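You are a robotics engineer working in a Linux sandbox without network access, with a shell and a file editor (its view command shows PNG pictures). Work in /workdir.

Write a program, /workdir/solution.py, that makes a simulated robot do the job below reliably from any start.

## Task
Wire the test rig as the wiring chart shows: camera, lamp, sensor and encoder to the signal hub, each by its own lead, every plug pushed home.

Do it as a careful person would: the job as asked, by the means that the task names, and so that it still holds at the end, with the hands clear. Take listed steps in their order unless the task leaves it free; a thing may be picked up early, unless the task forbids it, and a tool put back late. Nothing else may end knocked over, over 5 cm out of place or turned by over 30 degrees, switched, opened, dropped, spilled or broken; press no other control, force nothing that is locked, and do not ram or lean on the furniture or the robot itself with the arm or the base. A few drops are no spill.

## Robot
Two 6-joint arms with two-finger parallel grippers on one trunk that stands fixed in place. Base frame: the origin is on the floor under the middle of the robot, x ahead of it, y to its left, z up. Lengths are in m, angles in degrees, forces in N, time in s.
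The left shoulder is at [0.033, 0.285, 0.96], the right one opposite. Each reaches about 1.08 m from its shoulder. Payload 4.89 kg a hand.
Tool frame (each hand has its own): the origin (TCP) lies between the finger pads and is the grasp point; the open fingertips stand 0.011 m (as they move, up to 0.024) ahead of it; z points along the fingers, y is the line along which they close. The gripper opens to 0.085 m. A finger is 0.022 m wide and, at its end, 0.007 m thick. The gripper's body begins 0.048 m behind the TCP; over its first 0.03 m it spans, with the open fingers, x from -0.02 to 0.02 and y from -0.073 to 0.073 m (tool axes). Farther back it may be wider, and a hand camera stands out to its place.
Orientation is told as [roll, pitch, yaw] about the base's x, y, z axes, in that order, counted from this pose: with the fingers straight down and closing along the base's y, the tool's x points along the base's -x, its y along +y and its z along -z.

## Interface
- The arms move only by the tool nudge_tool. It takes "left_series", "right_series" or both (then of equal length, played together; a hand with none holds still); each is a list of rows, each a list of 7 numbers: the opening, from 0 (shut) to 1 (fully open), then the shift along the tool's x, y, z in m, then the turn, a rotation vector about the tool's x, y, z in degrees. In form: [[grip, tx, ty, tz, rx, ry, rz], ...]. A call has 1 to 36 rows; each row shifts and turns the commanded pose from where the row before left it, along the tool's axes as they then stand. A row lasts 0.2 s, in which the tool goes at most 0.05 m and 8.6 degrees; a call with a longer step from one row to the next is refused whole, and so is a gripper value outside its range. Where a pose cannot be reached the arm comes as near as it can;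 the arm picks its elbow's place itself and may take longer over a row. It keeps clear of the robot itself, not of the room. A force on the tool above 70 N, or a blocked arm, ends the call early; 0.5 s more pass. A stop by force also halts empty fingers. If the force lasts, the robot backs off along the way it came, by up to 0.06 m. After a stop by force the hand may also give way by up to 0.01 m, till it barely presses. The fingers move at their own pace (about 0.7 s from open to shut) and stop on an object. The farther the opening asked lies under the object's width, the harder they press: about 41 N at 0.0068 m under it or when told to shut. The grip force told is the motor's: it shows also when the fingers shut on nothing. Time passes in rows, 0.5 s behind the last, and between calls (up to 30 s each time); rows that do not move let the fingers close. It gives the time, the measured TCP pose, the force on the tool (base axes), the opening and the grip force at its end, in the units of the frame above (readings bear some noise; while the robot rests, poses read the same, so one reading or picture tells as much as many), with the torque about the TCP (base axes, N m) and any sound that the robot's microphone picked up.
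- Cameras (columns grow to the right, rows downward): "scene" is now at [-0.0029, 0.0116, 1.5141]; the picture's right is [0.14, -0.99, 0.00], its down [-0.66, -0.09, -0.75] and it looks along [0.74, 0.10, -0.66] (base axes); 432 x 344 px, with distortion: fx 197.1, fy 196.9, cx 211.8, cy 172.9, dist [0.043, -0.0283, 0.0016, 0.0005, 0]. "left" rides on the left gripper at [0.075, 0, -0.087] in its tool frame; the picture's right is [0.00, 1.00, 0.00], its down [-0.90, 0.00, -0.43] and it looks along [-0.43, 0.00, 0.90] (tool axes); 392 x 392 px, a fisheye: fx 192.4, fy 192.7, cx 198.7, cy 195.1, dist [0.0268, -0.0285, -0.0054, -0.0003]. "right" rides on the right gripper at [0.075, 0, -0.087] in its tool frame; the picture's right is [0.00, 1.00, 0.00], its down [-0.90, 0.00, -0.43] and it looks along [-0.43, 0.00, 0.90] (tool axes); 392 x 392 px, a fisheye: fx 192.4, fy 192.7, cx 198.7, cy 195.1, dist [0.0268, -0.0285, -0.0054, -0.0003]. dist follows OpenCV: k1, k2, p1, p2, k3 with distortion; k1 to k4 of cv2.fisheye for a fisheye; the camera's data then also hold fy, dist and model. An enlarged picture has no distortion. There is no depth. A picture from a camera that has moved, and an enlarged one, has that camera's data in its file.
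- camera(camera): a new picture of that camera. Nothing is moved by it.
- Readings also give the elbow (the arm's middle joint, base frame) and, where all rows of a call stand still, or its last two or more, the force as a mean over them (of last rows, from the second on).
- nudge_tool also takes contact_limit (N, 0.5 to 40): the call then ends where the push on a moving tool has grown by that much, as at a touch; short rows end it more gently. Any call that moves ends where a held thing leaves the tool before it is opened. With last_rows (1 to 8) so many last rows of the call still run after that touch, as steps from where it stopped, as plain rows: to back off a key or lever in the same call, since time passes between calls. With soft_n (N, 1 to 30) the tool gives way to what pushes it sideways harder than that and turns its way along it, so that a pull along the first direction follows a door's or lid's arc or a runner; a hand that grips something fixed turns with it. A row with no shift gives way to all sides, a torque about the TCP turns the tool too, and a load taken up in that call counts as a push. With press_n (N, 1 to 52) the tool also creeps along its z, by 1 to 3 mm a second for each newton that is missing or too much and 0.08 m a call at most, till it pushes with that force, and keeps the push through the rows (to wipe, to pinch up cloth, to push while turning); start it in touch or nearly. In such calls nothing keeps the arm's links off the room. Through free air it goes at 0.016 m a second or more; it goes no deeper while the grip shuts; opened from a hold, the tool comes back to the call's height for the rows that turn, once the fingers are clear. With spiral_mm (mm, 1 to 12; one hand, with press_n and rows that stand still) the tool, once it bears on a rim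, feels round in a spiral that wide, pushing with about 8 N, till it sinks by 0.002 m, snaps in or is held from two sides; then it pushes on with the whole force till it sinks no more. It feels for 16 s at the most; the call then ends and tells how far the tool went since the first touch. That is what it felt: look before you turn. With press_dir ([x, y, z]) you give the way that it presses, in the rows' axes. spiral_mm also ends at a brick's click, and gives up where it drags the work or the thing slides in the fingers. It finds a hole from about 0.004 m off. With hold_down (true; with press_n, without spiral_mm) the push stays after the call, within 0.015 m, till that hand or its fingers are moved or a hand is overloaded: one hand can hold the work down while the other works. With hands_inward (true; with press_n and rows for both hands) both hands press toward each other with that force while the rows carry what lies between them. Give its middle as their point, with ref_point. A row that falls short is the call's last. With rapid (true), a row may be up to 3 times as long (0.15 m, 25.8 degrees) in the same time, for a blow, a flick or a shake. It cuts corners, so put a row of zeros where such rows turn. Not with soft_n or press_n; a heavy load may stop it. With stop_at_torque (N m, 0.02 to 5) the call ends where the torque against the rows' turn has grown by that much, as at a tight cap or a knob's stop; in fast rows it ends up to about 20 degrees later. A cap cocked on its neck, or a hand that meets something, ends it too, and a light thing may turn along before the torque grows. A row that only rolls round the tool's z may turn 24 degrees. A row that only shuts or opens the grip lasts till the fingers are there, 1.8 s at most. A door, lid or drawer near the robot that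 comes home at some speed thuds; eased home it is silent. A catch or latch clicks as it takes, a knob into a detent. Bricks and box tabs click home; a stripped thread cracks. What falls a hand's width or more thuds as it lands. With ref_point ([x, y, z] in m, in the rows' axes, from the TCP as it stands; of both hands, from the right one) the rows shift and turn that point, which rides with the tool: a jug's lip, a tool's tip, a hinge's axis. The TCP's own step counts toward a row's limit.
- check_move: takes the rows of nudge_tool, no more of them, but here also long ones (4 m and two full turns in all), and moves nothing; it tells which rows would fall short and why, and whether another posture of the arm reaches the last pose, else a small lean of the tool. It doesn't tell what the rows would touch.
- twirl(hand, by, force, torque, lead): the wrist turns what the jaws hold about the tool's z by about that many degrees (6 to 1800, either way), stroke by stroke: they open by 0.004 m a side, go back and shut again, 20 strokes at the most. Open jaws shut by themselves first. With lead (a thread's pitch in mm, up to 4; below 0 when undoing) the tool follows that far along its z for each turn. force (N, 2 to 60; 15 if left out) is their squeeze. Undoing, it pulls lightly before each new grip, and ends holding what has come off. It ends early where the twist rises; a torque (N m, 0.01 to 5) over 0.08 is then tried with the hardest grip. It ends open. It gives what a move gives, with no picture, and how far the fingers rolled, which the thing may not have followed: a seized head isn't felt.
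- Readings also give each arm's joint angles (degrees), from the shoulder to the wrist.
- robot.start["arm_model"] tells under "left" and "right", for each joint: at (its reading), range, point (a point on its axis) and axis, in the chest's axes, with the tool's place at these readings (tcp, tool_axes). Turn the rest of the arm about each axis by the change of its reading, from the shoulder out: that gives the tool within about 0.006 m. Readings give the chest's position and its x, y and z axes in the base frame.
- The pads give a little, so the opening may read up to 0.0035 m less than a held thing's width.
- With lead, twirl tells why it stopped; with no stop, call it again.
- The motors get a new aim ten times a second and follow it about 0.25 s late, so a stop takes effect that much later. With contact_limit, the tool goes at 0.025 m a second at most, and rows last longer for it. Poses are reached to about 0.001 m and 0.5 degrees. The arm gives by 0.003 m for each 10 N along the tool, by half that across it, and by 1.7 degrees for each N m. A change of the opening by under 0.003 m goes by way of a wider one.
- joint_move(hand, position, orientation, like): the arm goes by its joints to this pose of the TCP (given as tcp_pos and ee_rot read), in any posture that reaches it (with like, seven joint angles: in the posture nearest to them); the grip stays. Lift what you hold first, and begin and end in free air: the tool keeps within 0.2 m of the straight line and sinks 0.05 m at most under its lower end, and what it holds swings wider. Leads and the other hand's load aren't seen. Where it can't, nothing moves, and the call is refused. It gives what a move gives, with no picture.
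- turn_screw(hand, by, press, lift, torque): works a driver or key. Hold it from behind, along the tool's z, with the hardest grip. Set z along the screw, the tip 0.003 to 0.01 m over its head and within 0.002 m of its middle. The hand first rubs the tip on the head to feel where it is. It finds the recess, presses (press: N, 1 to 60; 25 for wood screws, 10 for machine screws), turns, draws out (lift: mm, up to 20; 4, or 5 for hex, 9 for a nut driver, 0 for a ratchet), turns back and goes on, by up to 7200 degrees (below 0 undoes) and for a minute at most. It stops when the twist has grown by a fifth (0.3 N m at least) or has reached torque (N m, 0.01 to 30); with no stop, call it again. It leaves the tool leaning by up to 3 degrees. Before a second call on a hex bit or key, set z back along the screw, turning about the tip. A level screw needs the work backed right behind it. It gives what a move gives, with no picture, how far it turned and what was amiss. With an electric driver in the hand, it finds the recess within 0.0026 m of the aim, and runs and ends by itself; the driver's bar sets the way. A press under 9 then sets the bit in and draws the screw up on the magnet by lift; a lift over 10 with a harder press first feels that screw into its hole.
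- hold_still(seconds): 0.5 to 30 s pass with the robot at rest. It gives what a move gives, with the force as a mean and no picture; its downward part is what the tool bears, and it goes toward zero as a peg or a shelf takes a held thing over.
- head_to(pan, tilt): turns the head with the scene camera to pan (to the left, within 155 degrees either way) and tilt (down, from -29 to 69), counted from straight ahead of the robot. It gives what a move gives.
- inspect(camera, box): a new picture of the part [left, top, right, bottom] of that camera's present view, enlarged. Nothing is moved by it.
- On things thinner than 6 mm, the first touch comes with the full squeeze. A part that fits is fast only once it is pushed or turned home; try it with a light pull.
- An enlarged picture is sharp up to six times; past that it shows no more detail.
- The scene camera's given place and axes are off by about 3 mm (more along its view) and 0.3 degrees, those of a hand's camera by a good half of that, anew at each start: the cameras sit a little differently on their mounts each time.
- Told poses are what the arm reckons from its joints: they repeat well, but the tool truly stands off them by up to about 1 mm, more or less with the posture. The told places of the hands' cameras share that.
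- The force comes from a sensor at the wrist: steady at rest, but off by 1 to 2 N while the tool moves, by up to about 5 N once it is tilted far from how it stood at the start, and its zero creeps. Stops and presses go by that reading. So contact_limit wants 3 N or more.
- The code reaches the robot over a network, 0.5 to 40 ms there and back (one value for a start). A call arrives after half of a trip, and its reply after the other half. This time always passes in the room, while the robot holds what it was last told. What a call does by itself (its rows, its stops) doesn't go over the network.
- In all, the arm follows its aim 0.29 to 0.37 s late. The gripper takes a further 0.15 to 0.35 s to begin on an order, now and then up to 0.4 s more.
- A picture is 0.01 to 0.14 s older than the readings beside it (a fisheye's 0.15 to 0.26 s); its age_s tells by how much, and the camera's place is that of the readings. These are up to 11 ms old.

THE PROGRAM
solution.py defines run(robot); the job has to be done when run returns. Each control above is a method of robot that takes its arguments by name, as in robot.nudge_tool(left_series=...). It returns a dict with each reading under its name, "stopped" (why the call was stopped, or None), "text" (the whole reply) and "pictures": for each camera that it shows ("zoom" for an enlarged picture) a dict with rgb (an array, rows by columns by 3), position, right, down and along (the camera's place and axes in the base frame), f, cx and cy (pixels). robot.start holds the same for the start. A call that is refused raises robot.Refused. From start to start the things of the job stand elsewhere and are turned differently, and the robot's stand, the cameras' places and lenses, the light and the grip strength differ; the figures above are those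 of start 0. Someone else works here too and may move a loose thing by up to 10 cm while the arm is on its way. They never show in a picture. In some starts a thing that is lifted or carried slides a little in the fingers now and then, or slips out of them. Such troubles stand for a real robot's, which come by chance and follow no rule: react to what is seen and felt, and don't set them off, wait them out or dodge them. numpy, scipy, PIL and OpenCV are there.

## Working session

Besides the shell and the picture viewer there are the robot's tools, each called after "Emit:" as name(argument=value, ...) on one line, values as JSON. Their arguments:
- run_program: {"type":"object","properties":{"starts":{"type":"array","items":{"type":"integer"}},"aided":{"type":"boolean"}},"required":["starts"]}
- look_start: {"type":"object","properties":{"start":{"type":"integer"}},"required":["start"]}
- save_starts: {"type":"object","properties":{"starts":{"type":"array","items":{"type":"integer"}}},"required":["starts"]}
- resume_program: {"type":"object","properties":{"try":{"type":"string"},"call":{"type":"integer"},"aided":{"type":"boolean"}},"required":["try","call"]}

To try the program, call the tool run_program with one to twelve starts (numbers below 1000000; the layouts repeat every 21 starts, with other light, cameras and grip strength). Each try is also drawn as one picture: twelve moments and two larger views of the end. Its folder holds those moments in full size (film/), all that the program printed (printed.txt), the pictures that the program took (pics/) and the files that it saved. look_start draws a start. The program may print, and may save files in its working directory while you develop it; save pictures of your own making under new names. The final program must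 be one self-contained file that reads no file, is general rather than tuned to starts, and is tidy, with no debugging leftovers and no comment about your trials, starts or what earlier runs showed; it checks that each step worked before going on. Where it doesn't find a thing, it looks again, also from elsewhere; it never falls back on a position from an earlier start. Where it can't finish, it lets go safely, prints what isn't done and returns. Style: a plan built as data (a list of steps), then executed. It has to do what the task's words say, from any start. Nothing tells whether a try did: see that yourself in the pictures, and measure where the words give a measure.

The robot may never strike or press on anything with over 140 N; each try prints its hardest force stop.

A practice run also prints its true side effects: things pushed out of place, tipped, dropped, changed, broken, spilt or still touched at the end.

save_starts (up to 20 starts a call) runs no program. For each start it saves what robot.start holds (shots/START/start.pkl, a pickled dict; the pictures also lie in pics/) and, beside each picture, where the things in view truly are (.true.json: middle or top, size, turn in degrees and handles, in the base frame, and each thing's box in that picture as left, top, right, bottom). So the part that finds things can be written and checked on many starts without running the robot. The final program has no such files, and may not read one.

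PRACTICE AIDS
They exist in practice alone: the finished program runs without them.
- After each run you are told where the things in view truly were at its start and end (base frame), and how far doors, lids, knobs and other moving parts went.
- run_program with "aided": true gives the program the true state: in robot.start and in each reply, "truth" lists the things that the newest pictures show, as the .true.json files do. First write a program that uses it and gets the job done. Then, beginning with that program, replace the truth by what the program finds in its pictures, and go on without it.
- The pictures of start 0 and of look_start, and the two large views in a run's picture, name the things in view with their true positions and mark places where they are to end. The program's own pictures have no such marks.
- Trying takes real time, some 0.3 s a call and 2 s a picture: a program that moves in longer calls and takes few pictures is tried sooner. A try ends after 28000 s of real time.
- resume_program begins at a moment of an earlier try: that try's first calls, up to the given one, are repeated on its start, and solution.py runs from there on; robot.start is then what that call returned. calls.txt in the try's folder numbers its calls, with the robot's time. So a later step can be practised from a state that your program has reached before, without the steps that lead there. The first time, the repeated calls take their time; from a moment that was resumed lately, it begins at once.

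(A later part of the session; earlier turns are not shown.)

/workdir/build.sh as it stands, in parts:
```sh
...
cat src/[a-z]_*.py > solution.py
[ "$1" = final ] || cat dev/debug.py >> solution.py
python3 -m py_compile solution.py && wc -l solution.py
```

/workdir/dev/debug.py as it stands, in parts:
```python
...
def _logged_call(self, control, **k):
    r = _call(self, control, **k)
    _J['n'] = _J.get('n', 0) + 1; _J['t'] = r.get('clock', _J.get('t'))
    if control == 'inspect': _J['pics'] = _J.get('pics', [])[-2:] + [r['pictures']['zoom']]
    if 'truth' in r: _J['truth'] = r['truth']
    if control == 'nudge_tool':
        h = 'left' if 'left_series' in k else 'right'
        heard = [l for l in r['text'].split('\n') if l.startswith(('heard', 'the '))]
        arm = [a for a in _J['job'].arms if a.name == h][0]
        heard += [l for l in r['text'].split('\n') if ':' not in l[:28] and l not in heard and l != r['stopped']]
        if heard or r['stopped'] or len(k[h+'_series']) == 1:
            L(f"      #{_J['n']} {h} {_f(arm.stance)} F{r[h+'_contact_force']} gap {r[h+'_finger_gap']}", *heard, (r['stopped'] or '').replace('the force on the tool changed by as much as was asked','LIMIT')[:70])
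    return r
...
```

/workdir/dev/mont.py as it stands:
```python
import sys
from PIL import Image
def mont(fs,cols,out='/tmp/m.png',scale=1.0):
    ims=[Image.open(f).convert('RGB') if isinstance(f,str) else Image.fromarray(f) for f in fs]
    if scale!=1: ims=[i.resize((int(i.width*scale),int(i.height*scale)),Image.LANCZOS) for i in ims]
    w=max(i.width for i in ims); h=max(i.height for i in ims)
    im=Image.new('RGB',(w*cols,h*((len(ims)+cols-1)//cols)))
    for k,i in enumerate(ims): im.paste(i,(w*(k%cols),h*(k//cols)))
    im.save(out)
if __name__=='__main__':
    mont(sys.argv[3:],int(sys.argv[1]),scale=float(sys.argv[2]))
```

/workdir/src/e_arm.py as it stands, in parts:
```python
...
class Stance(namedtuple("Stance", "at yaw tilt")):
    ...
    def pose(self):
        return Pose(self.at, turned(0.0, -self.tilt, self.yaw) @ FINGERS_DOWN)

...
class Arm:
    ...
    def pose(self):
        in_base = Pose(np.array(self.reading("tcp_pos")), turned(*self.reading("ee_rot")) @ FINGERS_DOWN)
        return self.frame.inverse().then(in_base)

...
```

```bash
cd /workdir && cut -c1-220 runs/010_start0/log.txt | sed -n '60,400p' | grep -v "^      #.*gap 0.02" | head -190
```

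```text
#54 stock front -0.237
       blue in {2: 0.4, 0: 0.4} loose []
       yellow in {} loose [(-36, -150, 84), (-83, -142, 84)]
       green in {} loose [(-74, 79, -92), (-26, 78, -92)]
       red in {} loose [(-128, 152, -84), (-176, 149, -84)]
#54 t=82.7 connect yellow 9
#54 t=82.7 grip_plug right yellow P([-83.0, -142.0, 7.5],[0.0, 0.0, 84.0]) 20
      #56 fit P([-77.5, -142.5, 8.0],[-0.8, 0.2, 80.6]) d=P([0.1, -5.5, 0.5],[-0.8, 0.2, -3.4]) fill 1.00 cov 0.00 m 0.085
      #59 right S([-79.1, -150.8, 26.5],80.9,20.0) F[0.4, -0.2, 0.5] gap 0.0149 right joints allow a turn about the tool's z of: [250.0, -100.0] 
#59 t=93.6 carry_plug right P([-50.0, 170.0, 30.0],[0.0, 0.0, 0.0])
      #60 right S([-57.5, 170.3, 47.1],-0.2,19.8) F[0.5, -0.8, 1.6] gap 0.0151 right joints allow a turn about the tool's z of: [140.0, -200.0] 
#60 t=99.8 plug_in right yellow 1
      #61 fit P([-49.1, 167.4, 29.2],[-0.3, -1.8, 0.1]) d=P([-0.1, -2.8, 0.7],[-0.2, -2.2, 0.3]) fill 1.00 cov 0.00 m 0.024
      ring None
      #62 right S([-37.8, 172.6, 48.6],-0.2,18.1) F[-0.7, -0.7, 1.2] gap 0.0151 right joints allow a turn about the tool's z of: [140.0, -200.0] 
      #63 right S([-23.3, 173.7, 49.3],-0.2,17.6) F[-1.7, 0.2, 2.4] gap 0.0151 heard: snap right joints allow a turn about the tool's z of: [140.0, -200.0] stopped in row 17 (right hand): LIMIT; the commanded pose now li
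#69 stock front -0.237
       blue in {2: 0.4, 0: 0.4} loose []
       yellow in {1: -0.2} loose [(-14, -113, -44)]
       green in {} loose [(-74, 79, -92), (-26, 78, -92)]
       red in {} loose [(-128, 152, -84), (-176, 149, -84)]
#69 t=112.7 grip_cable left yellow Hold(c=0.50 left P([-48.8, -73.5, 2.0],[0.0, 0.0, -44.0]) t=0 hang=0.082)
      #70 left S([-49.3, -73.1, 69.4],-44.1,0.1) F[-0.2, 0.3, 1.0] gap 0.0157 left joints allow a turn about the tool's z of: [150.0, -190.0] 
      #72 left S([-50.9, -76.2, 27.2],-44.1,-0.3) F[-0.2, 0.5, 0.2] gap 0.0157 left joints allow a turn about the tool's z of: [150.0, -190.0] 
      #73 left S([-50.7, -75.0, 24.8],-44.1,0.1) F[-0.6, 0.0, 0.6] gap 0.0157 left joints allow a turn about the tool's z of: [150.0, -190.0] 
      #74 left S([-50.7, -75.0, 24.8],-44.1,0.1) F[-0.5, -0.1, 0.4] gap 0.0027 left joints allow a turn about the tool's z of: [150.0, -190.0] 
#74 t=123.9 lift_cable left yellow S([-48.8, -73.5, 105.5],-44.0,0.0)
      #75 left S([-48.8, -74.0, 104.9],-44.1,0.1) F[-0.7, 0.7, 0.0] gap 0.0027 left joints allow a turn about the tool's z of: [150.0, -190.0] 
#76 t=125.9 lay_cable left Hold(c=0.50 left P([-48.8, -73.5, 2.0],[0.0, 0.0, -44.0]) t=0 hang=0.082) P([-172.5, -90.0, 2.0],[0.0, 0.0, 4.6])
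      #77 left S([-120.9, -90.1, 104.8],5.0,0.1) F[-0.2, 0.6, -0.1] gap 0.0027 left joints allow a turn about the tool's z of: [200.0, -140.0] 
      #78 left S([-172.7, -89.4, 48.5],4.5,0.1) F[-0.4, 0.1, -0.2] gap 0.0027 left joints allow a turn about the tool's z of: [210.0, -140.0] 
      #79 left S([-172.7, -90.3, 32.1],4.4,-0.0) F[-1.0, 0.2, 0.3] gap 0.0027 left joints allow a turn about the tool's z of: [210.0, -140.0] 
      #80 left S([-172.7, -90.3, 32.1],4.4,-0.0) F[-0.7, 0.4, 0.3] gap 0.0159 left joints allow a turn about the tool's z of: [210.0, -140.0] 
      #81 left S([-172.5, -90.7, 61.7],4.5,0.1) F[-0.3, 0.5, -0.2] gap 0.0159 left joints allow a turn about the tool's z of: [210.0, -140.0] 
      #82 left S([-325.3, 355.1, 359.5],0.2,-0.0) F[0.4, 0.1, -0.1] gap 0.0159 left joints allow a turn about the tool's z of: [160.0, -180.0] 
#85 stock front -0.237
       blue in {2: 0.6, 0: 0.4} loose []
       yellow in {1: -0.1} loose [(-138, -125, -52)]
       green in {} loose [(-74, 79, -92), (-26, 78, -92)]
       red in {} loose [(-176, 149, -84), (-128, 152, -84)]
#85 t=138.2 grip_plug left yellow P([-138.0, -125.0, 7.5],[0.0, 0.0, -52.0]) 20
      #87 fit P([-139.5, -125.0, 7.7],[0.1, -0.4, -53.6]) d=P([-0.9, -1.2, 0.2],[0.1, -0.4, -1.6]) fill 1.00 cov 0.00 m 0.086
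      #90 left S([-144.8, -118.4, 27.1],-53.2,20.0) F[-1.1, 0.3, -0.5] gap 0.0151 left joints allow a turn about the tool's z of: [150.0, -200.0] 
#90 t=149.1 carry_plug left P([-50.0, -25.0, 30.0],[0.0, 0.0, 0.0])
      #91 left S([-58.5, -24.9, 48.3],-0.2,19.4) F[-2.1, 0.6, -0.7] gap 0.0151 left joints allow a turn about the tool's z of: [190.0, -150.0] 
#91 t=153.6 plug_in left yellow 4
      #92 fit P([-49.4, -25.0, 29.0],[-0.0, -2.5, -0.4]) d=P([0.8, -0.0, 0.2],[-0.0, -2.7, -0.3]) fill 0.97 cov 0.00 m 0.023
      ring [0.0, 0.4, 0.3]
      #93 left S([-38.3, -24.2, 50.8],0.4,17.1) F[-1.6, 0.2, -0.5] gap 0.0151 left joints allow a turn about the tool's z of: [190.0, -150.0] 
      #94 left S([-22.8, -24.7, 50.6],0.4,16.5) F[-3.3, 0.5, 1.3] gap 0.0149 heard: snap left joints allow a turn about the tool's z of: [190.0, -150.0] stopped in row 17 (left hand): LIMIT; the commanded pose now lies o
#100 stock front -0.237
       blue in {2: 0.3, 0: 0.4} loose []
       yellow in {4: 6.4, 1: 0.0} loose []
       green in {} loose [(-74, 79, -92), (-26, 78, -92)]
       red in {} loose [(-176, 149, -84), (-128, 152, -84)]
#100 t=165.1 connect green 9
#100 t=165.1 grip_cable left green Hold(c=0.05 left P([-48.2, 293.3, 2.0],[0.0, 0.0, -0.0]) t=0 hang=0.262)
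      #101 left S([-48.9, 294.5, 68.5],-0.2,-0.3) F[-0.7, 0.0, 0.3] gap 0.0157 left joints allow a turn about the tool's z of: [170.0, -170.0] 
      #103 left S([-48.3, 293.8, 28.0],-3.1,0.2) F[0.5, -0.2, 0.1] gap 0.0157 left joints allow a turn about the tool's z of: [170.0, -180.0] 
      #104 left S([-48.7, 294.7, 23.6],-3.1,0.2) F[-0.2, 0.0, 1.0] gap 0.0157 left joints allow a turn about the tool's z of: [170.0, -180.0] 
      #105 left S([-48.6, 294.8, 23.6],-3.1,-0.3) F[-0.2, 0.8, 0.3] gap 0.0032 left joints allow a turn about the tool's z of: [170.0, -180.0] 
#105 t=175.2 lift_cable left green S([-48.2, 293.3, 305.5],-0.0,0.0)
      #106 left S([-49.0, 293.8, 305.7],-0.1,0.1) F[-0.5, 0.2, -0.4] gap 0.0027 left joints allow a turn about the tool's z of: [170.0, -170.0] 
#107 t=179.3 lay_cable left Hold(c=0.05 left P([-48.2, 293.3, 2.0],[0.0, 0.0, -0.0]) t=0 hang=0.262) P([-103.2, 108.3, 2.0],[0.0, 0.0, 0.5])
      #108 left S([-102.1, -106.1, 303.8],0.4,0.1) F[-0.5, 0.5, -0.4] gap 0.0027 left joints allow a turn about the tool's z of: [200.0, -140.0] 
      #109 left S([-104.3, 108.4, 48.8],0.9,-0.1) F[-0.4, -0.8, 0.9] gap 0.0027 left joints allow a turn about the tool's z of: [190.0, -160.0] 
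      #110 left S([-103.3, 108.6, 31.7],0.4,-0.1) F[-0.5, -0.3, 1.5] gap 0.0027 left joints allow a turn about the tool's z of: [190.0, -160.0] 
#110 t=189.4 add green
      #111 left S([-103.3, 108.6, 31.8],0.4,-0.1) F[-0.4, 0.4, 1.3] gap 0.0157 left joints allow a turn about the tool's z of: [190.0, -160.0] 
      #112 left S([-103.4, 108.6, 61.5],0.4,-0.1) F[-0.5, -0.2, -0.7] gap 0.0157 left joints allow a turn about the tool's z of: [180.0, -160.0] 
      #113 left S([-326.1, 355.7, 359.2],-0.1,0.2) F[-0.5, -0.3, 0.0] gap 0.0157 left joints allow a turn about the tool's z of: [160.0, -180.0] 
#116 stock front -0.237
       blue in {2: -0.1, 0: -0.9} loose []
       yellow in {4: 0.1, 1: 0.1} loose []
       green in {} loose [(-115, -122, -84), (-155, -77, -68)]
       red in {} loose [(-176, 149, -84), (-128, 152, -84)]
#116 t=194.8 grip_plug right green P([-155.0, -77.0, 7.5],[0.0, 0.0, -68.0]) 20
      #118 fit P([-155.7, -72.7, 6.7],[0.4, -1.1, -71.4]) d=P([-4.2, 1.0, -0.8],[0.4, -1.1, -3.4]) fill 1.00 cov 0.00 m 0.089
      #121 right S([-158.4, -64.5, 26.1],-71.4,20.1) F[-0.2, 0.6, 2.3] gap 0.0151 right joints allow a turn about the tool's z of: [70.0, -270.0] 
#121 t=205.7 carry_plug right P([-50.0, -170.0, 30.0],[0.0, 0.0, 0.0])
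      #122 right S([-57.9, -169.7, 49.6],0.3,19.1) F[0.0, 0.1, 1.4] gap 0.0149 right joints allow a turn about the tool's z of: [160.0, -180.0] 
#122 t=210.7 plug_in right green 6
      #123 fit P([-49.2, -172.6, 30.6],[-0.2, 0.0, 0.1]) d=P([0.4, -3.0, 0.6],[0.1, 0.1, -0.2]) fill 0.63 cov 0.00 m 0.023
      ring [0.0, -0.5, 0.5]
      #124 right S([-38.7, -167.6, 49.3],0.3,19.1) F[-0.9, -0.3, 1.2] gap 0.0149 right joints allow a turn about the tool's z of: [160.0, -180.0] 
      #125 right S([-22.6, -166.4, 49.3],0.1,18.9) F[-3.5, -0.9, 1.9] gap 0.0149 heard: snap right joints allow a turn about the tool's z of: [160.0, -180.0] stopped in row 17 (right hand): LIMIT; the commanded pose now 
#131 stock front -0.237
       blue in {2: -0.1, 0: -0.9} loose []
       yellow in {4: 0.1, 1: -0.1} loose []
       green in {6: 0.5} loose [(-54, -209, -52)]
       red in {} loose [(-176, 149, -84), (-128, 152, -84)]
#131 t=221.8 grip_plug left green P([-54.0, -209.0, 7.5],[0.0, 0.0, -52.0]) 20
      #133 fit P([-55.2, -208.1, 7.9],[0.1, -1.9, -51.9]) d=P([-1.5, -0.4, 0.4],[0.1, -1.9, 0.1]) fill 1.00 cov 0.00 m 0.087
      #136 left S([-61.0, -200.8, 27.6],-51.7,20.0) F[-0.9, -0.2, 0.4] gap 0.0149 left joints allow a turn about the tool's z of: [150.0, -190.0] 
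#136 t=233.0 carry_plug left P([-50.0, 25.0, 30.0],[0.0, 0.0, 0.0])
      #137 left S([-58.2, 25.6, 49.0],-0.3,17.8) F[-1.0, 0.6, -0.4] gap 0.0151 left joints allow a turn about the tool's z of: [190.0, -150.0] 
#137 t=237.8 plug_in left green 3
      #138 fit P([-49.2, 25.4, 29.0],[-0.1, 0.1, -0.5]) d=P([0.5, -0.2, 0.0],[-0.0, -0.2, -0.2]) fill 0.44 cov 0.00 m 0.024
      ring [0.0, 0.4, 0.0]
      #139 left S([-38.6, 25.2, 51.0],0.2,17.9) F[-1.8, 0.7, -1.1] gap 0.0151 left joints allow a turn about the tool's z of: [190.0, -150.0] 
      #140 left S([-23.2, 25.6, 50.5],0.3,17.5) F[-2.7, 0.5, -0.5] gap 0.0149 heard: snap left joints allow a turn about the tool's z of: [190.0, -150.0] stopped in row 17 (left hand): LIMIT; the commanded pose now lies 
#146 stock front -0.237
       blue in {2: -0.1, 0: -0.9} loose []
       yellow in {4: 6.3, 1: 0.0} loose []
       green in {3: 0.4, 6: 0.1} loose []
       red in {} loose [(-176, 149, -84), (-128, 152, -84)]
#146 t=249.6 connect red 9
#146 t=249.6 grip_cable left red Hold(c=0.72 left P([-196.1, 344.9, 2.0],[0.0, 0.0, 66.0]) t=0 hang=0.297)
      #147 left S([-196.5, 345.6, 70.0],65.8,-0.0) F[-0.2, -0.3, 0.4] gap 0.0157 left joints allow a turn about the tool's z of: [230.0, -110.0] 
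      #149 left S([-195.3, 344.8, 28.0],72.0,0.0) F[-0.1, 0.1, 0.6] gap 0.0157 left joints allow a turn about the tool's z of: [240.0, -110.0] 
      #150 left S([-196.5, 344.9, 23.3],72.0,0.1) F[-0.7, -0.8, 2.5] gap 0.0159 left joints allow a turn about the tool's z of: [240.0, -110.0] 
      #151 left S([-196.5, 344.9, 23.3],72.0,0.1) F[-0.2, 0.0, 0.0] gap 0.0032 left joints allow a turn about the tool's z of: [240.0, -110.0] 
#151 t=260.1 lift_cable left red S([-196.1, 344.9, 340.5],66.0,0.0)
      #152 left S([-195.6, 344.5, 339.7],66.2,-0.0) F[-0.6, 0.1, -0.9] gap 0.0032 left joints allow a turn about the tool's z of: [230.0, -110.0] 
#153 t=264.3 lay_cable left Hold(c=0.72 left P([-196.1, 344.9, 2.0],[0.0, 0.0, 66.0]) t=0 hang=0.297) P([-142.7, 124.8, 2.0],[0.0, 0.0, 53.2])
      #154 left S([-144.1, -119.7, 340.4],53.2,-0.2) F[-0.1, 0.4, -0.7] gap 0.0032 left joints allow a turn about the tool's z of: [250.0, -90.0] 
      #155 left S([-141.8, 124.1, 48.1],53.1,0.1) F[-0.3, -0.5, 0.4] gap 0.0032 left joints allow a turn about the tool's z of: [240.0, -110.0] 
      #156 left S([-142.7, 124.6, 31.0],53.1,0.2) F[-0.4, 0.1, 0.8] gap 0.0032 left joints allow a turn about the tool's z of: [240.0, -100.0] 
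#156 t=275.5 add red
      #157 left S([-142.7, 124.7, 31.1],53.1,-0.2) F[-0.3, -0.5, 0.4] gap 0.0159 left joints allow a turn about the tool's z of: [240.0, -100.0] 
      #158 left S([-142.6, 124.4, 61.8],53.1,-0.2) F[0.3, 0.4, 0.2] gap 0.0159 left joints allow a turn about the tool's z of: [240.0, -110.0] 
      #159 left S([-328.2, 355.2, 359.0],0.0,0.2) F[-0.3, -0.1, -0.1] gap 0.0159 left joints allow a turn about the tool's z of: [160.0, -180.0] 
#162 stock front -0.237
       blue in {2: 0.1, 0: -1.0} loose []
       yellow in {4: 0.1, 1: 0.1} loose []
       green in {3: 0.6, 6: -0.0} loose []
       red in {} loose [(-189, -66, -100), (-95, -91, -92)]
#162 t=281.0 grip_plug right red P([-189.0, -66.0, 7.5],[0.0, 0.0, -100.0]) 20
      #164 fit P([-188.2, -60.1, 7.1],[0.4, -1.3, -98.7]) d=P([-6.0, -0.2, -0.4],[0.4, -1.3, 1.3]) fill 1.00 cov 0.00 m 0.090
      #167 right S([-186.9, -51.6, 26.0],-98.5,20.1) F[-0.8, 0.4, 0.4] gap 0.0149 right joints allow a turn about the tool's z of: [40.0, -300.0] 
#167 t=291.9 carry_plug right P([-50.0, -260.1, 30.0],[0.0, 0.0, 0.0])
      #168 right S([-59.6, -261.2, 47.8],-0.3,18.8) F[-0.4, -0.2, 1.7] gap 0.0151 right joints allow a turn about the tool's z of: [170.0, -170.0] 
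#168 t=298.6 plug_in right red 7
      #169 fit P([-48.8, -264.1, 28.7],[0.1, 3.9, -0.4]) d=P([2.7, -2.9, -0.1],[-0.0, 3.9, -0.0]) fill 0.93 cov 0.00 m 0.013
>>> red lead: the red plug has slipped; looking again
      #170 right S([-84.8, -261.4, 47.4],-0.3,18.5) F[-0.7, -0.4, 1.0] gap 0.0151 right joints allow a turn about the tool's z of: [170.0, -170.0] 
      #171 right S([-84.7, -261.3, 41.6],-0.4,18.7) F[0.0, 0.1, 3.0] gap 0.0149 right joints allow a turn about the tool's z of: [170.0, -170.0] stopped in row 4 (right hand): LIMIT; the commanded pose now lies on t
#177 stock front -0.237
       blue in {2: 0.0, 0: -0.9} loose []
       yellow in {4: 6.3, 1: 0.1} loose []
       green in {3: 0.5, 6: -0.0} loose []
       red in {} loose [(-68, -288, -76), (-29, -238, -20)]
#177 t=306.6 grip_plug right red P([-68.0, -288.0, 7.5],[0.0, 0.0, -76.0]) 20
      #179 fit P([-69.5, -283.0, 7.1],[0.4, -1.3, -79.5]) d=P([-5.2, -0.3, -0.4],[0.4, -1.3, -3.5]) fill 1.00 cov 0.00 m 0.089
      #182 right S([-71.3, -274.2, 25.9],-79.5,20.2) F[-0.3, 0.2, 1.6] gap 0.0151 right joints allow a turn about the tool's z of: [80.0, -260.0] 
#182 t=316.8 carry_plug right P([-50.0, -260.1, 30.0],[0.0, 0.0, 0.0])
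      #183 right S([-58.1, -260.7, 48.7],-0.2,19.0) F[-0.7, -0.3, 1.9] gap 0.0149 right joints allow a turn about the tool's z of: [170.0, -170.0] 
#183 t=321.1 plug_in right red 7
      #184 fit P([-49.4, -263.5, 30.2],[0.3, -0.6, -0.3]) d=P([0.0, -2.8, 0.6],[0.0, -0.5, -0.0]) fill 0.90 cov 0.00 m 0.024
      ring None
      #185 right S([-39.0, -257.0, 48.6],0.3,18.5) F[-0.9, 0.5, 1.7] gap 0.0149 right joints allow a turn about the tool's z of: [170.0, -170.0] 
      #186 right S([-22.4, -256.7, 49.2],-0.1,18.1) F[-2.9, 0.1, 3.5] gap 0.0149 heard: snap right joints allow a turn about the tool's z of: [170.0, -170.0] stopped in row 17 (right hand): LIMIT; the commanded pose now 
#192 stock front -0.237
       blue in {2: -0.2, 0: -1.0} loose []
       yellow in {4: 6.1, 1: -0.0} loose []
       green in {3: 0.3, 6: -0.2} loose []
       red in {7: -0.0} loose [(-19, -259, 148)]
#192 t=331.9 grip_cable right red Hold(c=0.03 right P([-128.8, -110.5, 2.0],[0.0, 0.0, -0.7]) t=0 hang=0.000)
      #193 right S([-129.1, -111.2, 68.8],-0.6,-0.3) F[1.0, 0.0, 0.0] gap 0.0157 right joints allow a turn about the tool's z of: [150.0, -190.0] 
      #195 right S([-128.3, -107.5, 26.9],-9.7,0.2) F[0.0, -0.8, 0.7] gap 0.0157 right joints allow a turn about the tool's z of: [150.0, -200.0] 
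      #196 right S([-128.3, -107.5, 26.1],-9.7,0.2) F[0.1, -0.6, 2.0] gap 0.0157 right joints allow a turn about the tool's z of: [150.0, -200.0] stopped in row 3 (right hand): LIMIT; the commanded pose now lies on t
      #197 right S([-128.2, -107.1, 25.9],-9.7,0.3) F[0.2, 1.0, 2.6] gap 0.0032 right joints allow a turn about the tool's z of: [150.0, -200.0] 
#197 t=342.2 lift_cable right red S([-60.0, -259.8, 239.0],-0.7,0.0)
      #198 right S([-59.0, -258.8, 237.7],-0.6,-0.4) F[0.0, 1.7, -8.5] gap 0.0032 right joints allow a turn about the tool's z of: [170.0, -170.0] 
#199 t=346.1 draw_down right [S([-60.0, -167.1, 214.2],-0.7,0.0), S([-60.0, -99.2, 146.3],-0.7,0.0), S([-60.0, -74.3, 53.5],-0.7,0.0), S([-75.0, -74.3, 31.5],-0.7,0.0)]
      #200 right S([-74.7, -75.0, 50.7],-0.7,0.4) F[0.1, -1.7, -0.1] gap 0.0032 right joints allow a turn about the tool's z of: [150.0, -190.0] 
      #201 right S([-75.3, -73.4, 31.3],-0.8,-0.2) F[0.4, -2.2, 2.1] gap 0.0032 right joints allow a turn about the tool's z of: [150.0, -190.0] 
      #202 right S([-75.2, -73.4, 31.5],-0.8,-0.2) F[0.4, -0.5, 0.9] gap 0.0165 right joints allow a turn about the tool's z of: [150.0, -190.0] 
      #203 right S([-75.8, -73.7, 60.7],-0.8,-0.2) F[-0.6, -1.7, 0.3] gap 0.0165 right joints allow a turn about the tool's z of: [150.0, -190.0] 
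      #204 right S([-320.7, -381.9, 357.7],0.1,-0.0) F[0.3, -0.2, 0.3] gap 0.0165 right joints allow a turn about the tool's z of: [180.0, -160.0] 
#207 stock front -0.237
       blue in {2: -0.1, 0: -0.9} loose []
       yellow in {4: -0.3, 1: 0.1} loose []
       green in {3: 0.1, 6: -1.9} loose []
       red in {7: -3.7} loose [(-30, -281, -68)]
#207 t=357.4 grip_plug right red P([-18.7, -259.1, 30.0],[0.0, 0.0, 0.0]) 20
      #209 fit P([-20.0, -258.4, 32.0],[2.0, 2.9, -3.0]) d=P([-1.3, 0.7, 2.0],[2.0, 2.9, -3.0]) fill 1.00 cov 0.00 m 0.084
      #212 right S([-29.1, -256.1, 48.4],-2.4,19.9) F[-0.4, 3.9, 1.7] gap 0.0157 right joints allow a turn about the tool's z of: [160.0, -180.0] 
#212 t=367.2 seat_plug right 7
      #213 right S([-24.9, -255.4, 48.3],-2.8,19.9) F[-0.5, 2.0, 3.6] gap 0.0151 right joints allow a turn about the tool's z of: [160.0, -180.0] stopped in row 9 (right hand): LIMIT; the commanded pose now lies on t
#219 stock front -0.237
       blue in {2: -0.1, 0: -1.0} loose []
       yellow in {4: -0.2, 1: -0.1} loose []
       green in {3: 0.1, 6: -1.8} loose []
       red in {7: 0.0} loose [(-26, -288, -60)]
#219 t=374.6 grip_cable right red Hold(c=0.92 right P([-49.9, -219.1, 2.0],[0.0, 0.0, -68.0]) t=0 hang=0.102)
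      #220 right S([-50.9, -220.3, 68.4],-67.9,0.3) F[-0.1, -0.4, -0.1] gap 0.0159 right joints allow a turn about the tool's z of: [100.0, -250.0] 
      #222 right S([-53.8, -221.0, 27.5],-70.8,0.1) F[0.4, -1.1, 4.1] gap 0.0159 right joints allow a turn about the tool's z of: [90.0, -250.0] 
      #223 right S([-53.5, -220.8, 26.4],-70.8,0.1) F[1.1, -2.1, 2.9] gap 0.0159 right joints allow a turn about the tool's z of: [90.0, -250.0] stopped in row 3 (right hand): LIMIT; the commanded pose now lies on t
      #224 right S([-53.7, -220.9, 26.1],-70.9,0.1) F[-0.2, -0.9, 2.3] gap 0.0024 right joints allow a turn about the tool's z of: [90.0, -250.0] 
```

```bash
cd /workdir && python3 - <<'E'
import re
s=open('dev/debug.py').read()
s=s.replace("if l.startswith(('heard', 'the '))]","if l.startswith(('heard', 'the '))]").replace("and l not in heard and l != r['stopped']]","and l not in heard and l != r['stopped'] and 'joints allow' not in l]")
open('dev/debug.py','w').write(s)
E
cat > dev/log.sh <<'E'
#!/bin/sh
# usage: log.sh RUN from_call to_call : compact log
sed -E "s/(left|right) joints allow a turn about the tool's z of: \[[^]]*\]//; s/; the commanded pose.*//; s/\(left hand\)|\(right hand\)//; s/\.0([],)])/\1/g; s/P\(\[([^]]*)\],\[0, 0, ([^]]*)\]\)/P(\1|\2)/g" runs/$1/log.txt | awk -v a=${2:-0} -v b=${3:-9999} '{ if (match($0,/#[0-9]+/)) n=substr($0,RSTART+1,RLENGTH-1)+0; if (n>=a && n<=b) print }' | grep -vE "^ +#[0-9]+ (left|right) S.*gap [0-9.]+ *$" | grep -vE "in \{[0-9]: -?[0-9.]+, [0-9]: -?[0-9.]+\} loose \[\]" | cut -c1-200
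E
chmod +x dev/log.sh; dev/log.sh 010_start0 224 400; dev/maps.sh 010_start0 3 0.5; cat dev/maps.sh
```

```text
#224 t=385.2 lift_cable right red S([-49.9, -219.1, 125.5],-68,0)
#226 t=387.3 lay_cable right Hold(c=0.92 right P(-49.9, -219.1, 2|-68) t=0 hang=0.102) P(-157.8, -135, 2|62.8)
#235 stock front -0.237
       red in {7: -0.4} loose [(-106, -79, 140)]
#235 t=400.8 grip_plug right red P(-106, -79, 7.5|140) 20
      #237 fit P([-106.9, -73.8, 8],[-2.5, 4.5, 126.5]) d=P([4.1, -3.4, 0.5],[-2.5, 4.5, -13.5]) fill 1.00 cov 0.00 m 0.038
>>> red lead: the red plug is not where it was seen; looking again
#241 stock front -0.237
       red in {7: -0.3} loose [(-106, -79, 140)]
#241 t=412.6 grip_plug right red P(-106, -79, 7.5|140) 20
      #243 fit P([-107, -73.8, 8.1],[-2.7, 4.3, 126.8]) d=P([4.1, -3.3, 0.6],[-2.7, 4.3, -13.2]) fill 1.00 cov 0.00 m 0.038
>>> red lead: the red plug is not where it was seen; looking again
#247 stock front -0.237
       red in {7: -0.5} loose [(-106, -79, 140)]
#247 t=424.5 grip_plug right red P(-106, -79, 7.5|140) 20
      #249 fit P([-107.1, -73.7, 8.2],[-2, 4.4, 127.4]) d=P([4.2, -3.3, 0.7],[-2, 4.4, -12.6]) fill 1.00 cov 0.00 m 0.040
>>> red lead: the red plug is not where it was seen; looking again
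#253 stock front -0.237
       red in {7: -0.4} loose [(-106, -79, 140)]
#253 t=436.6 connect blue 5
#253 t=436.6 connect yellow 5
#253 t=436.6 connect green 5
#253 t=436.6 connect red 5
#253 t=436.6 grip_cable right red Hold(c=1.82 right P(-80.5, -173.6, 2|-14) t=0 hang=0.172)
      #257 right S([-79.9, -172.9, 25.5],-10.7,0.1) F[0.4, 0.5, 1.5] gap 0.0165  stopped in row 3 : LIMIT
#258 t=447.1 lift_cable right red S([-80.5, -173.6, 195.5],-14,0)
>>> red lead: the red cable is not in the fingers; looking again
#266 stock front -0.237
       red in {7: -0.6} loose [(-103, -79, 140)]
#266 t=454.7 grip_cable right red Hold(c=1.89 right P(-58.5, -197.8, 2|-84) t=0 hang=0.172)
#271 t=465.5 lift_cable right red S([-58.5, -197.8, 195.5],-84,0)
      #272 right S([-59, -198.8, 195.4],-84.2,-0.1) F[-0.1, 0.2, -1.4] gap 0.0027 heard: pop, pop  
#273 t=468.4 lay_cable right Hold(c=1.89 right P(-58.5, -197.8, 2|-84) t=0 hang=0.172) P(-164.4, -97.2, 2|90.5)
      #274 right S([-129.7, -224.3, 195.9],90.5,0.2) F[0.5, -0.5, -0.5] gap 0.0024 heard: pop  
      #276 right S([-165.3, -97.3, 37.1],90.6,0.1) F[0.3, -1.1, 1.4] gap 0.0024  stopped in row 4 : LIMIT
#282 stock front -0.237
       green in {} loose [(-63, -2, -4), (-189, -119, 148)]
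       red in {} loose [(-159, -96, -156), (-166, -144, -12)]
#282 t=484.9 grip_plug left red P(-159, -96, 7.5|-156) 20
      #284 fit P([-175.6, -101.5, 9.3],[-5.7, 11.1, -162.7]) d=P([17.4, -1.8, 1.8],[-5.7, 11.1, -6.7]) fill 1.00 cov 0.00 m 0.022
>>> red lead: the red plug is not where it was seen; looking again
#288 stock front -0.237
       green in {} loose [(-63, -3, -4)]
       red in {} loose [(-157, -98, -156), (-165, -144, -12)]
#288 t=497.5 grip_plug left red P(-157, -98, 7.5|-156) 20
      #290 fit P([-159.7, -96.9, 10.2],[13.5, -0.4, -157.9]) d=P([2.1, -2.1, 2.7],[13.5, -0.4, -1.9]) fill 1.00 cov 0.00 m 0.084
#293 t=510.2 carry_plug left P(-50, -75, 30|0)
#294 t=517.1 plug_in left red 5
      #295 fit P([-49.4, -74.6, 30],[0.1, 0.5, -0.2]) d=P([-0.2, 0.2, -0.6],[-0.1, 0.8, -0.2]) fill 0.75 cov 0.00 m 0.023
      ring [0, 0.8, 0.1]
      #297 left S([-26, -74.7, 49.2],0.6,20.2) F[-2.9, 0.2, 1] gap 0.0149 heard: snap  stopped in row 15 : LIMIT
#303 stock front -0.237
       green in {} loose [(-80, 47, 28), (-69, -115, -148)]
       red in {5: -0.4} loose [(-40, -120, 44)]
#303 t=528.7 grip_cable right red Hold(c=0.80 right P(-47.1, -184.5, 2|-42) t=0 hang=0.102)
>>> red lead: the red cable is not where it was seen; looking again
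#309 stock front -0.237
       green in {} loose [(-81, 48, 28), (-67, -110, -148)]
       red in {5: -0.5} loose [(-35, -113, 44)]
#309 t=536.7 connect blue 3
#309 t=536.7 connect yellow 3
#309 t=536.7 connect green 3
#309 t=536.7 grip_plug left green P(-81, 48, 7.5|28) 20
      #311 fit P([-81.5, 47.4, 8],[-0.1, 0.3, 27.5]) d=P([-0.7, -0.3, 0.5],[-0.1, 0.3, -0.5]) fill 1.00 cov 0.00 m 0.087
#314 t=547.0 carry_plug left P(-50, 25, 30|0)
#315 t=549.8 plug_in left green 3
      #316 fit P([-50.2, 25.1, 30.1],[0.1, -0.1, 0.1]) d=P([0.2, -0.1, 0.6],[-0, 0, 0.3]) fill 0.50 cov 0.00 m 0.022
      ring [0, 0.4, 0.2]
      #318 left S([-24.4, 25.5, 49.1],-0.4,19.6) F[-2.9, 0.3, 1.4] gap 0.0149 heard: snap  stopped in row 17 : LIMIT
#324 stock front -0.237
       green in {3: 0.3} loose [(-63, -111, -148)]
       red in {5: -0.4} loose [(-34, -117, 44)]
#324 t=560.9 grip_cable left green Hold(c=0.10 left P(-75.1, -81.5, 2|69.9) t=0 hang=0.000)
>>> green lead: the green cable is not where it was seen; looking again
#330 stock front -0.237
       green in {3: 0.3} loose [(-63, -111, -148)]
       red in {5: -0.4} loose [(-33, -116, 44)]
#330 t=570.6 grip_cable left green Hold(c=0.06 left P(-60.2, -56, 2|53.8) t=0 hang=0.000)
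>>> green lead: the green cable is not where it was seen; looking again
#336 stock front -0.237
       green in {3: 0.2} loose [(-63, -111, -148)]
       red in {5: -0.5} loose [(-34, -117, 44)]
#336 t=579.9 connect red 3
#336 t=579.9 survey_by_hand left
      #340 fit P([-15.7, 75.7, 30],[0.2, 0, -0.3]) d=P([-0.7, 0.7, -0],[0.2, 0, -0.3]) fill 1.00 cov 0.00 m 0.092
      #340 fit P([-17.4, 260.5, 30],[0.1, -0.1, 0.9]) d=P([-2.4, 0.5, 0],[0.1, -0.1, 0.9]) fill 1.00 cov 0.00 m 0.099
      #340 fit P([-15.7, -25.3, 30],[-0.2, 0.1, 0.7]) d=P([-0.7, -0.4, -0],[-0.2, 0.1, 0.7]) fill 1.00 cov 0.00 m 0.095
      #340 fit P([-15.7, 170.9, 30],[0.3, -0, 1.2]) d=P([-0.7, 0.8, 0],[0.3, -0, 1.2]) fill 1.00 cov 0.00 m 0.097
      #340 fit P([-15.7, 25.3, 30],[-0.2, 0, -0.4]) d=P([-0.7, 0.3, -0],[-0.2, 0, -0.4]) fill 1.00 cov 0.00 m 0.090
      #340 fit P([-16.1, -74.8, 30],[-0, 0, -0.6]) d=P([-1.1, 0.2, -0],[-0, 0, -0.6]) fill 1.00 cov 0.00 m 0.097
#340 stock front -0.360
       green in {3: -0.7} loose [(-74, -115, -148)]
       red in {5: -1.1} loose [(-38, -115, 60)]
#341 t=588.5 grip_cable right red Hold(c=1.12 right P(-50.5, -208.1, 2|-62) t=0 hang=0.122)
#346 t=597.4 lift_cable right red S([-50.5, -208.1, 145.5],-62,0)
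>>> red lead: the red cable is not in the fingers; looking again
#354 stock front -0.237
       green in {3: 0.2} loose [(-67, -92, -164)]
       red in {5: -0.3} loose [(-33, -102, 36)]
#354 t=604.6 grip_cable right red Hold(c=4.66 right P(-47.1, -168.8, 2|-50) t=0 hang=0.202)
>>> red lead: the red cable is not where it was seen; looking again
#360 stock front -0.237
       green in {3: 0.3} loose [(-67, -92, -164)]
       red in {5: -0.4} loose [(-33, -102, 36)]
#360 t=612.6 grip_cable right red Hold(c=6.68 right P(-47.4, -169.1, 2|-52) t=0 hang=0.202)
>>> red lead: the red cable is not where it was seen; looking again
#366 stock front -0.237
       green in {3: 0.3} loose [(-66, -92, -164)]
       red in {5: -0.2} loose [(-14, -71, 156)]
>>> not done: the green lead, the red lead
frames P(820.4, 9.2, 743|-0) [('P(825.8, 14, 740.7|-0)', -0.3), ('P(823.1, 10.2, 741.6|-0.1)', -1.6)] end 620.5 366
012 039 054 069 085 100 116 131 146 162 177 192 207 219 235 241 247 253 266 282 288 303 309 324 330 336 340 354 360 366 #!/bin/sh
python3 /workdir/dev/mont.py ${2:-3} ${3:-0.55} /workdir/runs/$1/map*.png
ls /workdir/runs/$1/map*.png | sed 's/.*map//;s/.png//' | tr '\n' ' '
```

```bash
cd /workdir/runs/010_start0 && python3 ../../dev/mont.py 2 0.75 map162.png map177.png map192.png map219.png map235.png map266.png map282.png map324.png
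```

```text
(no output)
```

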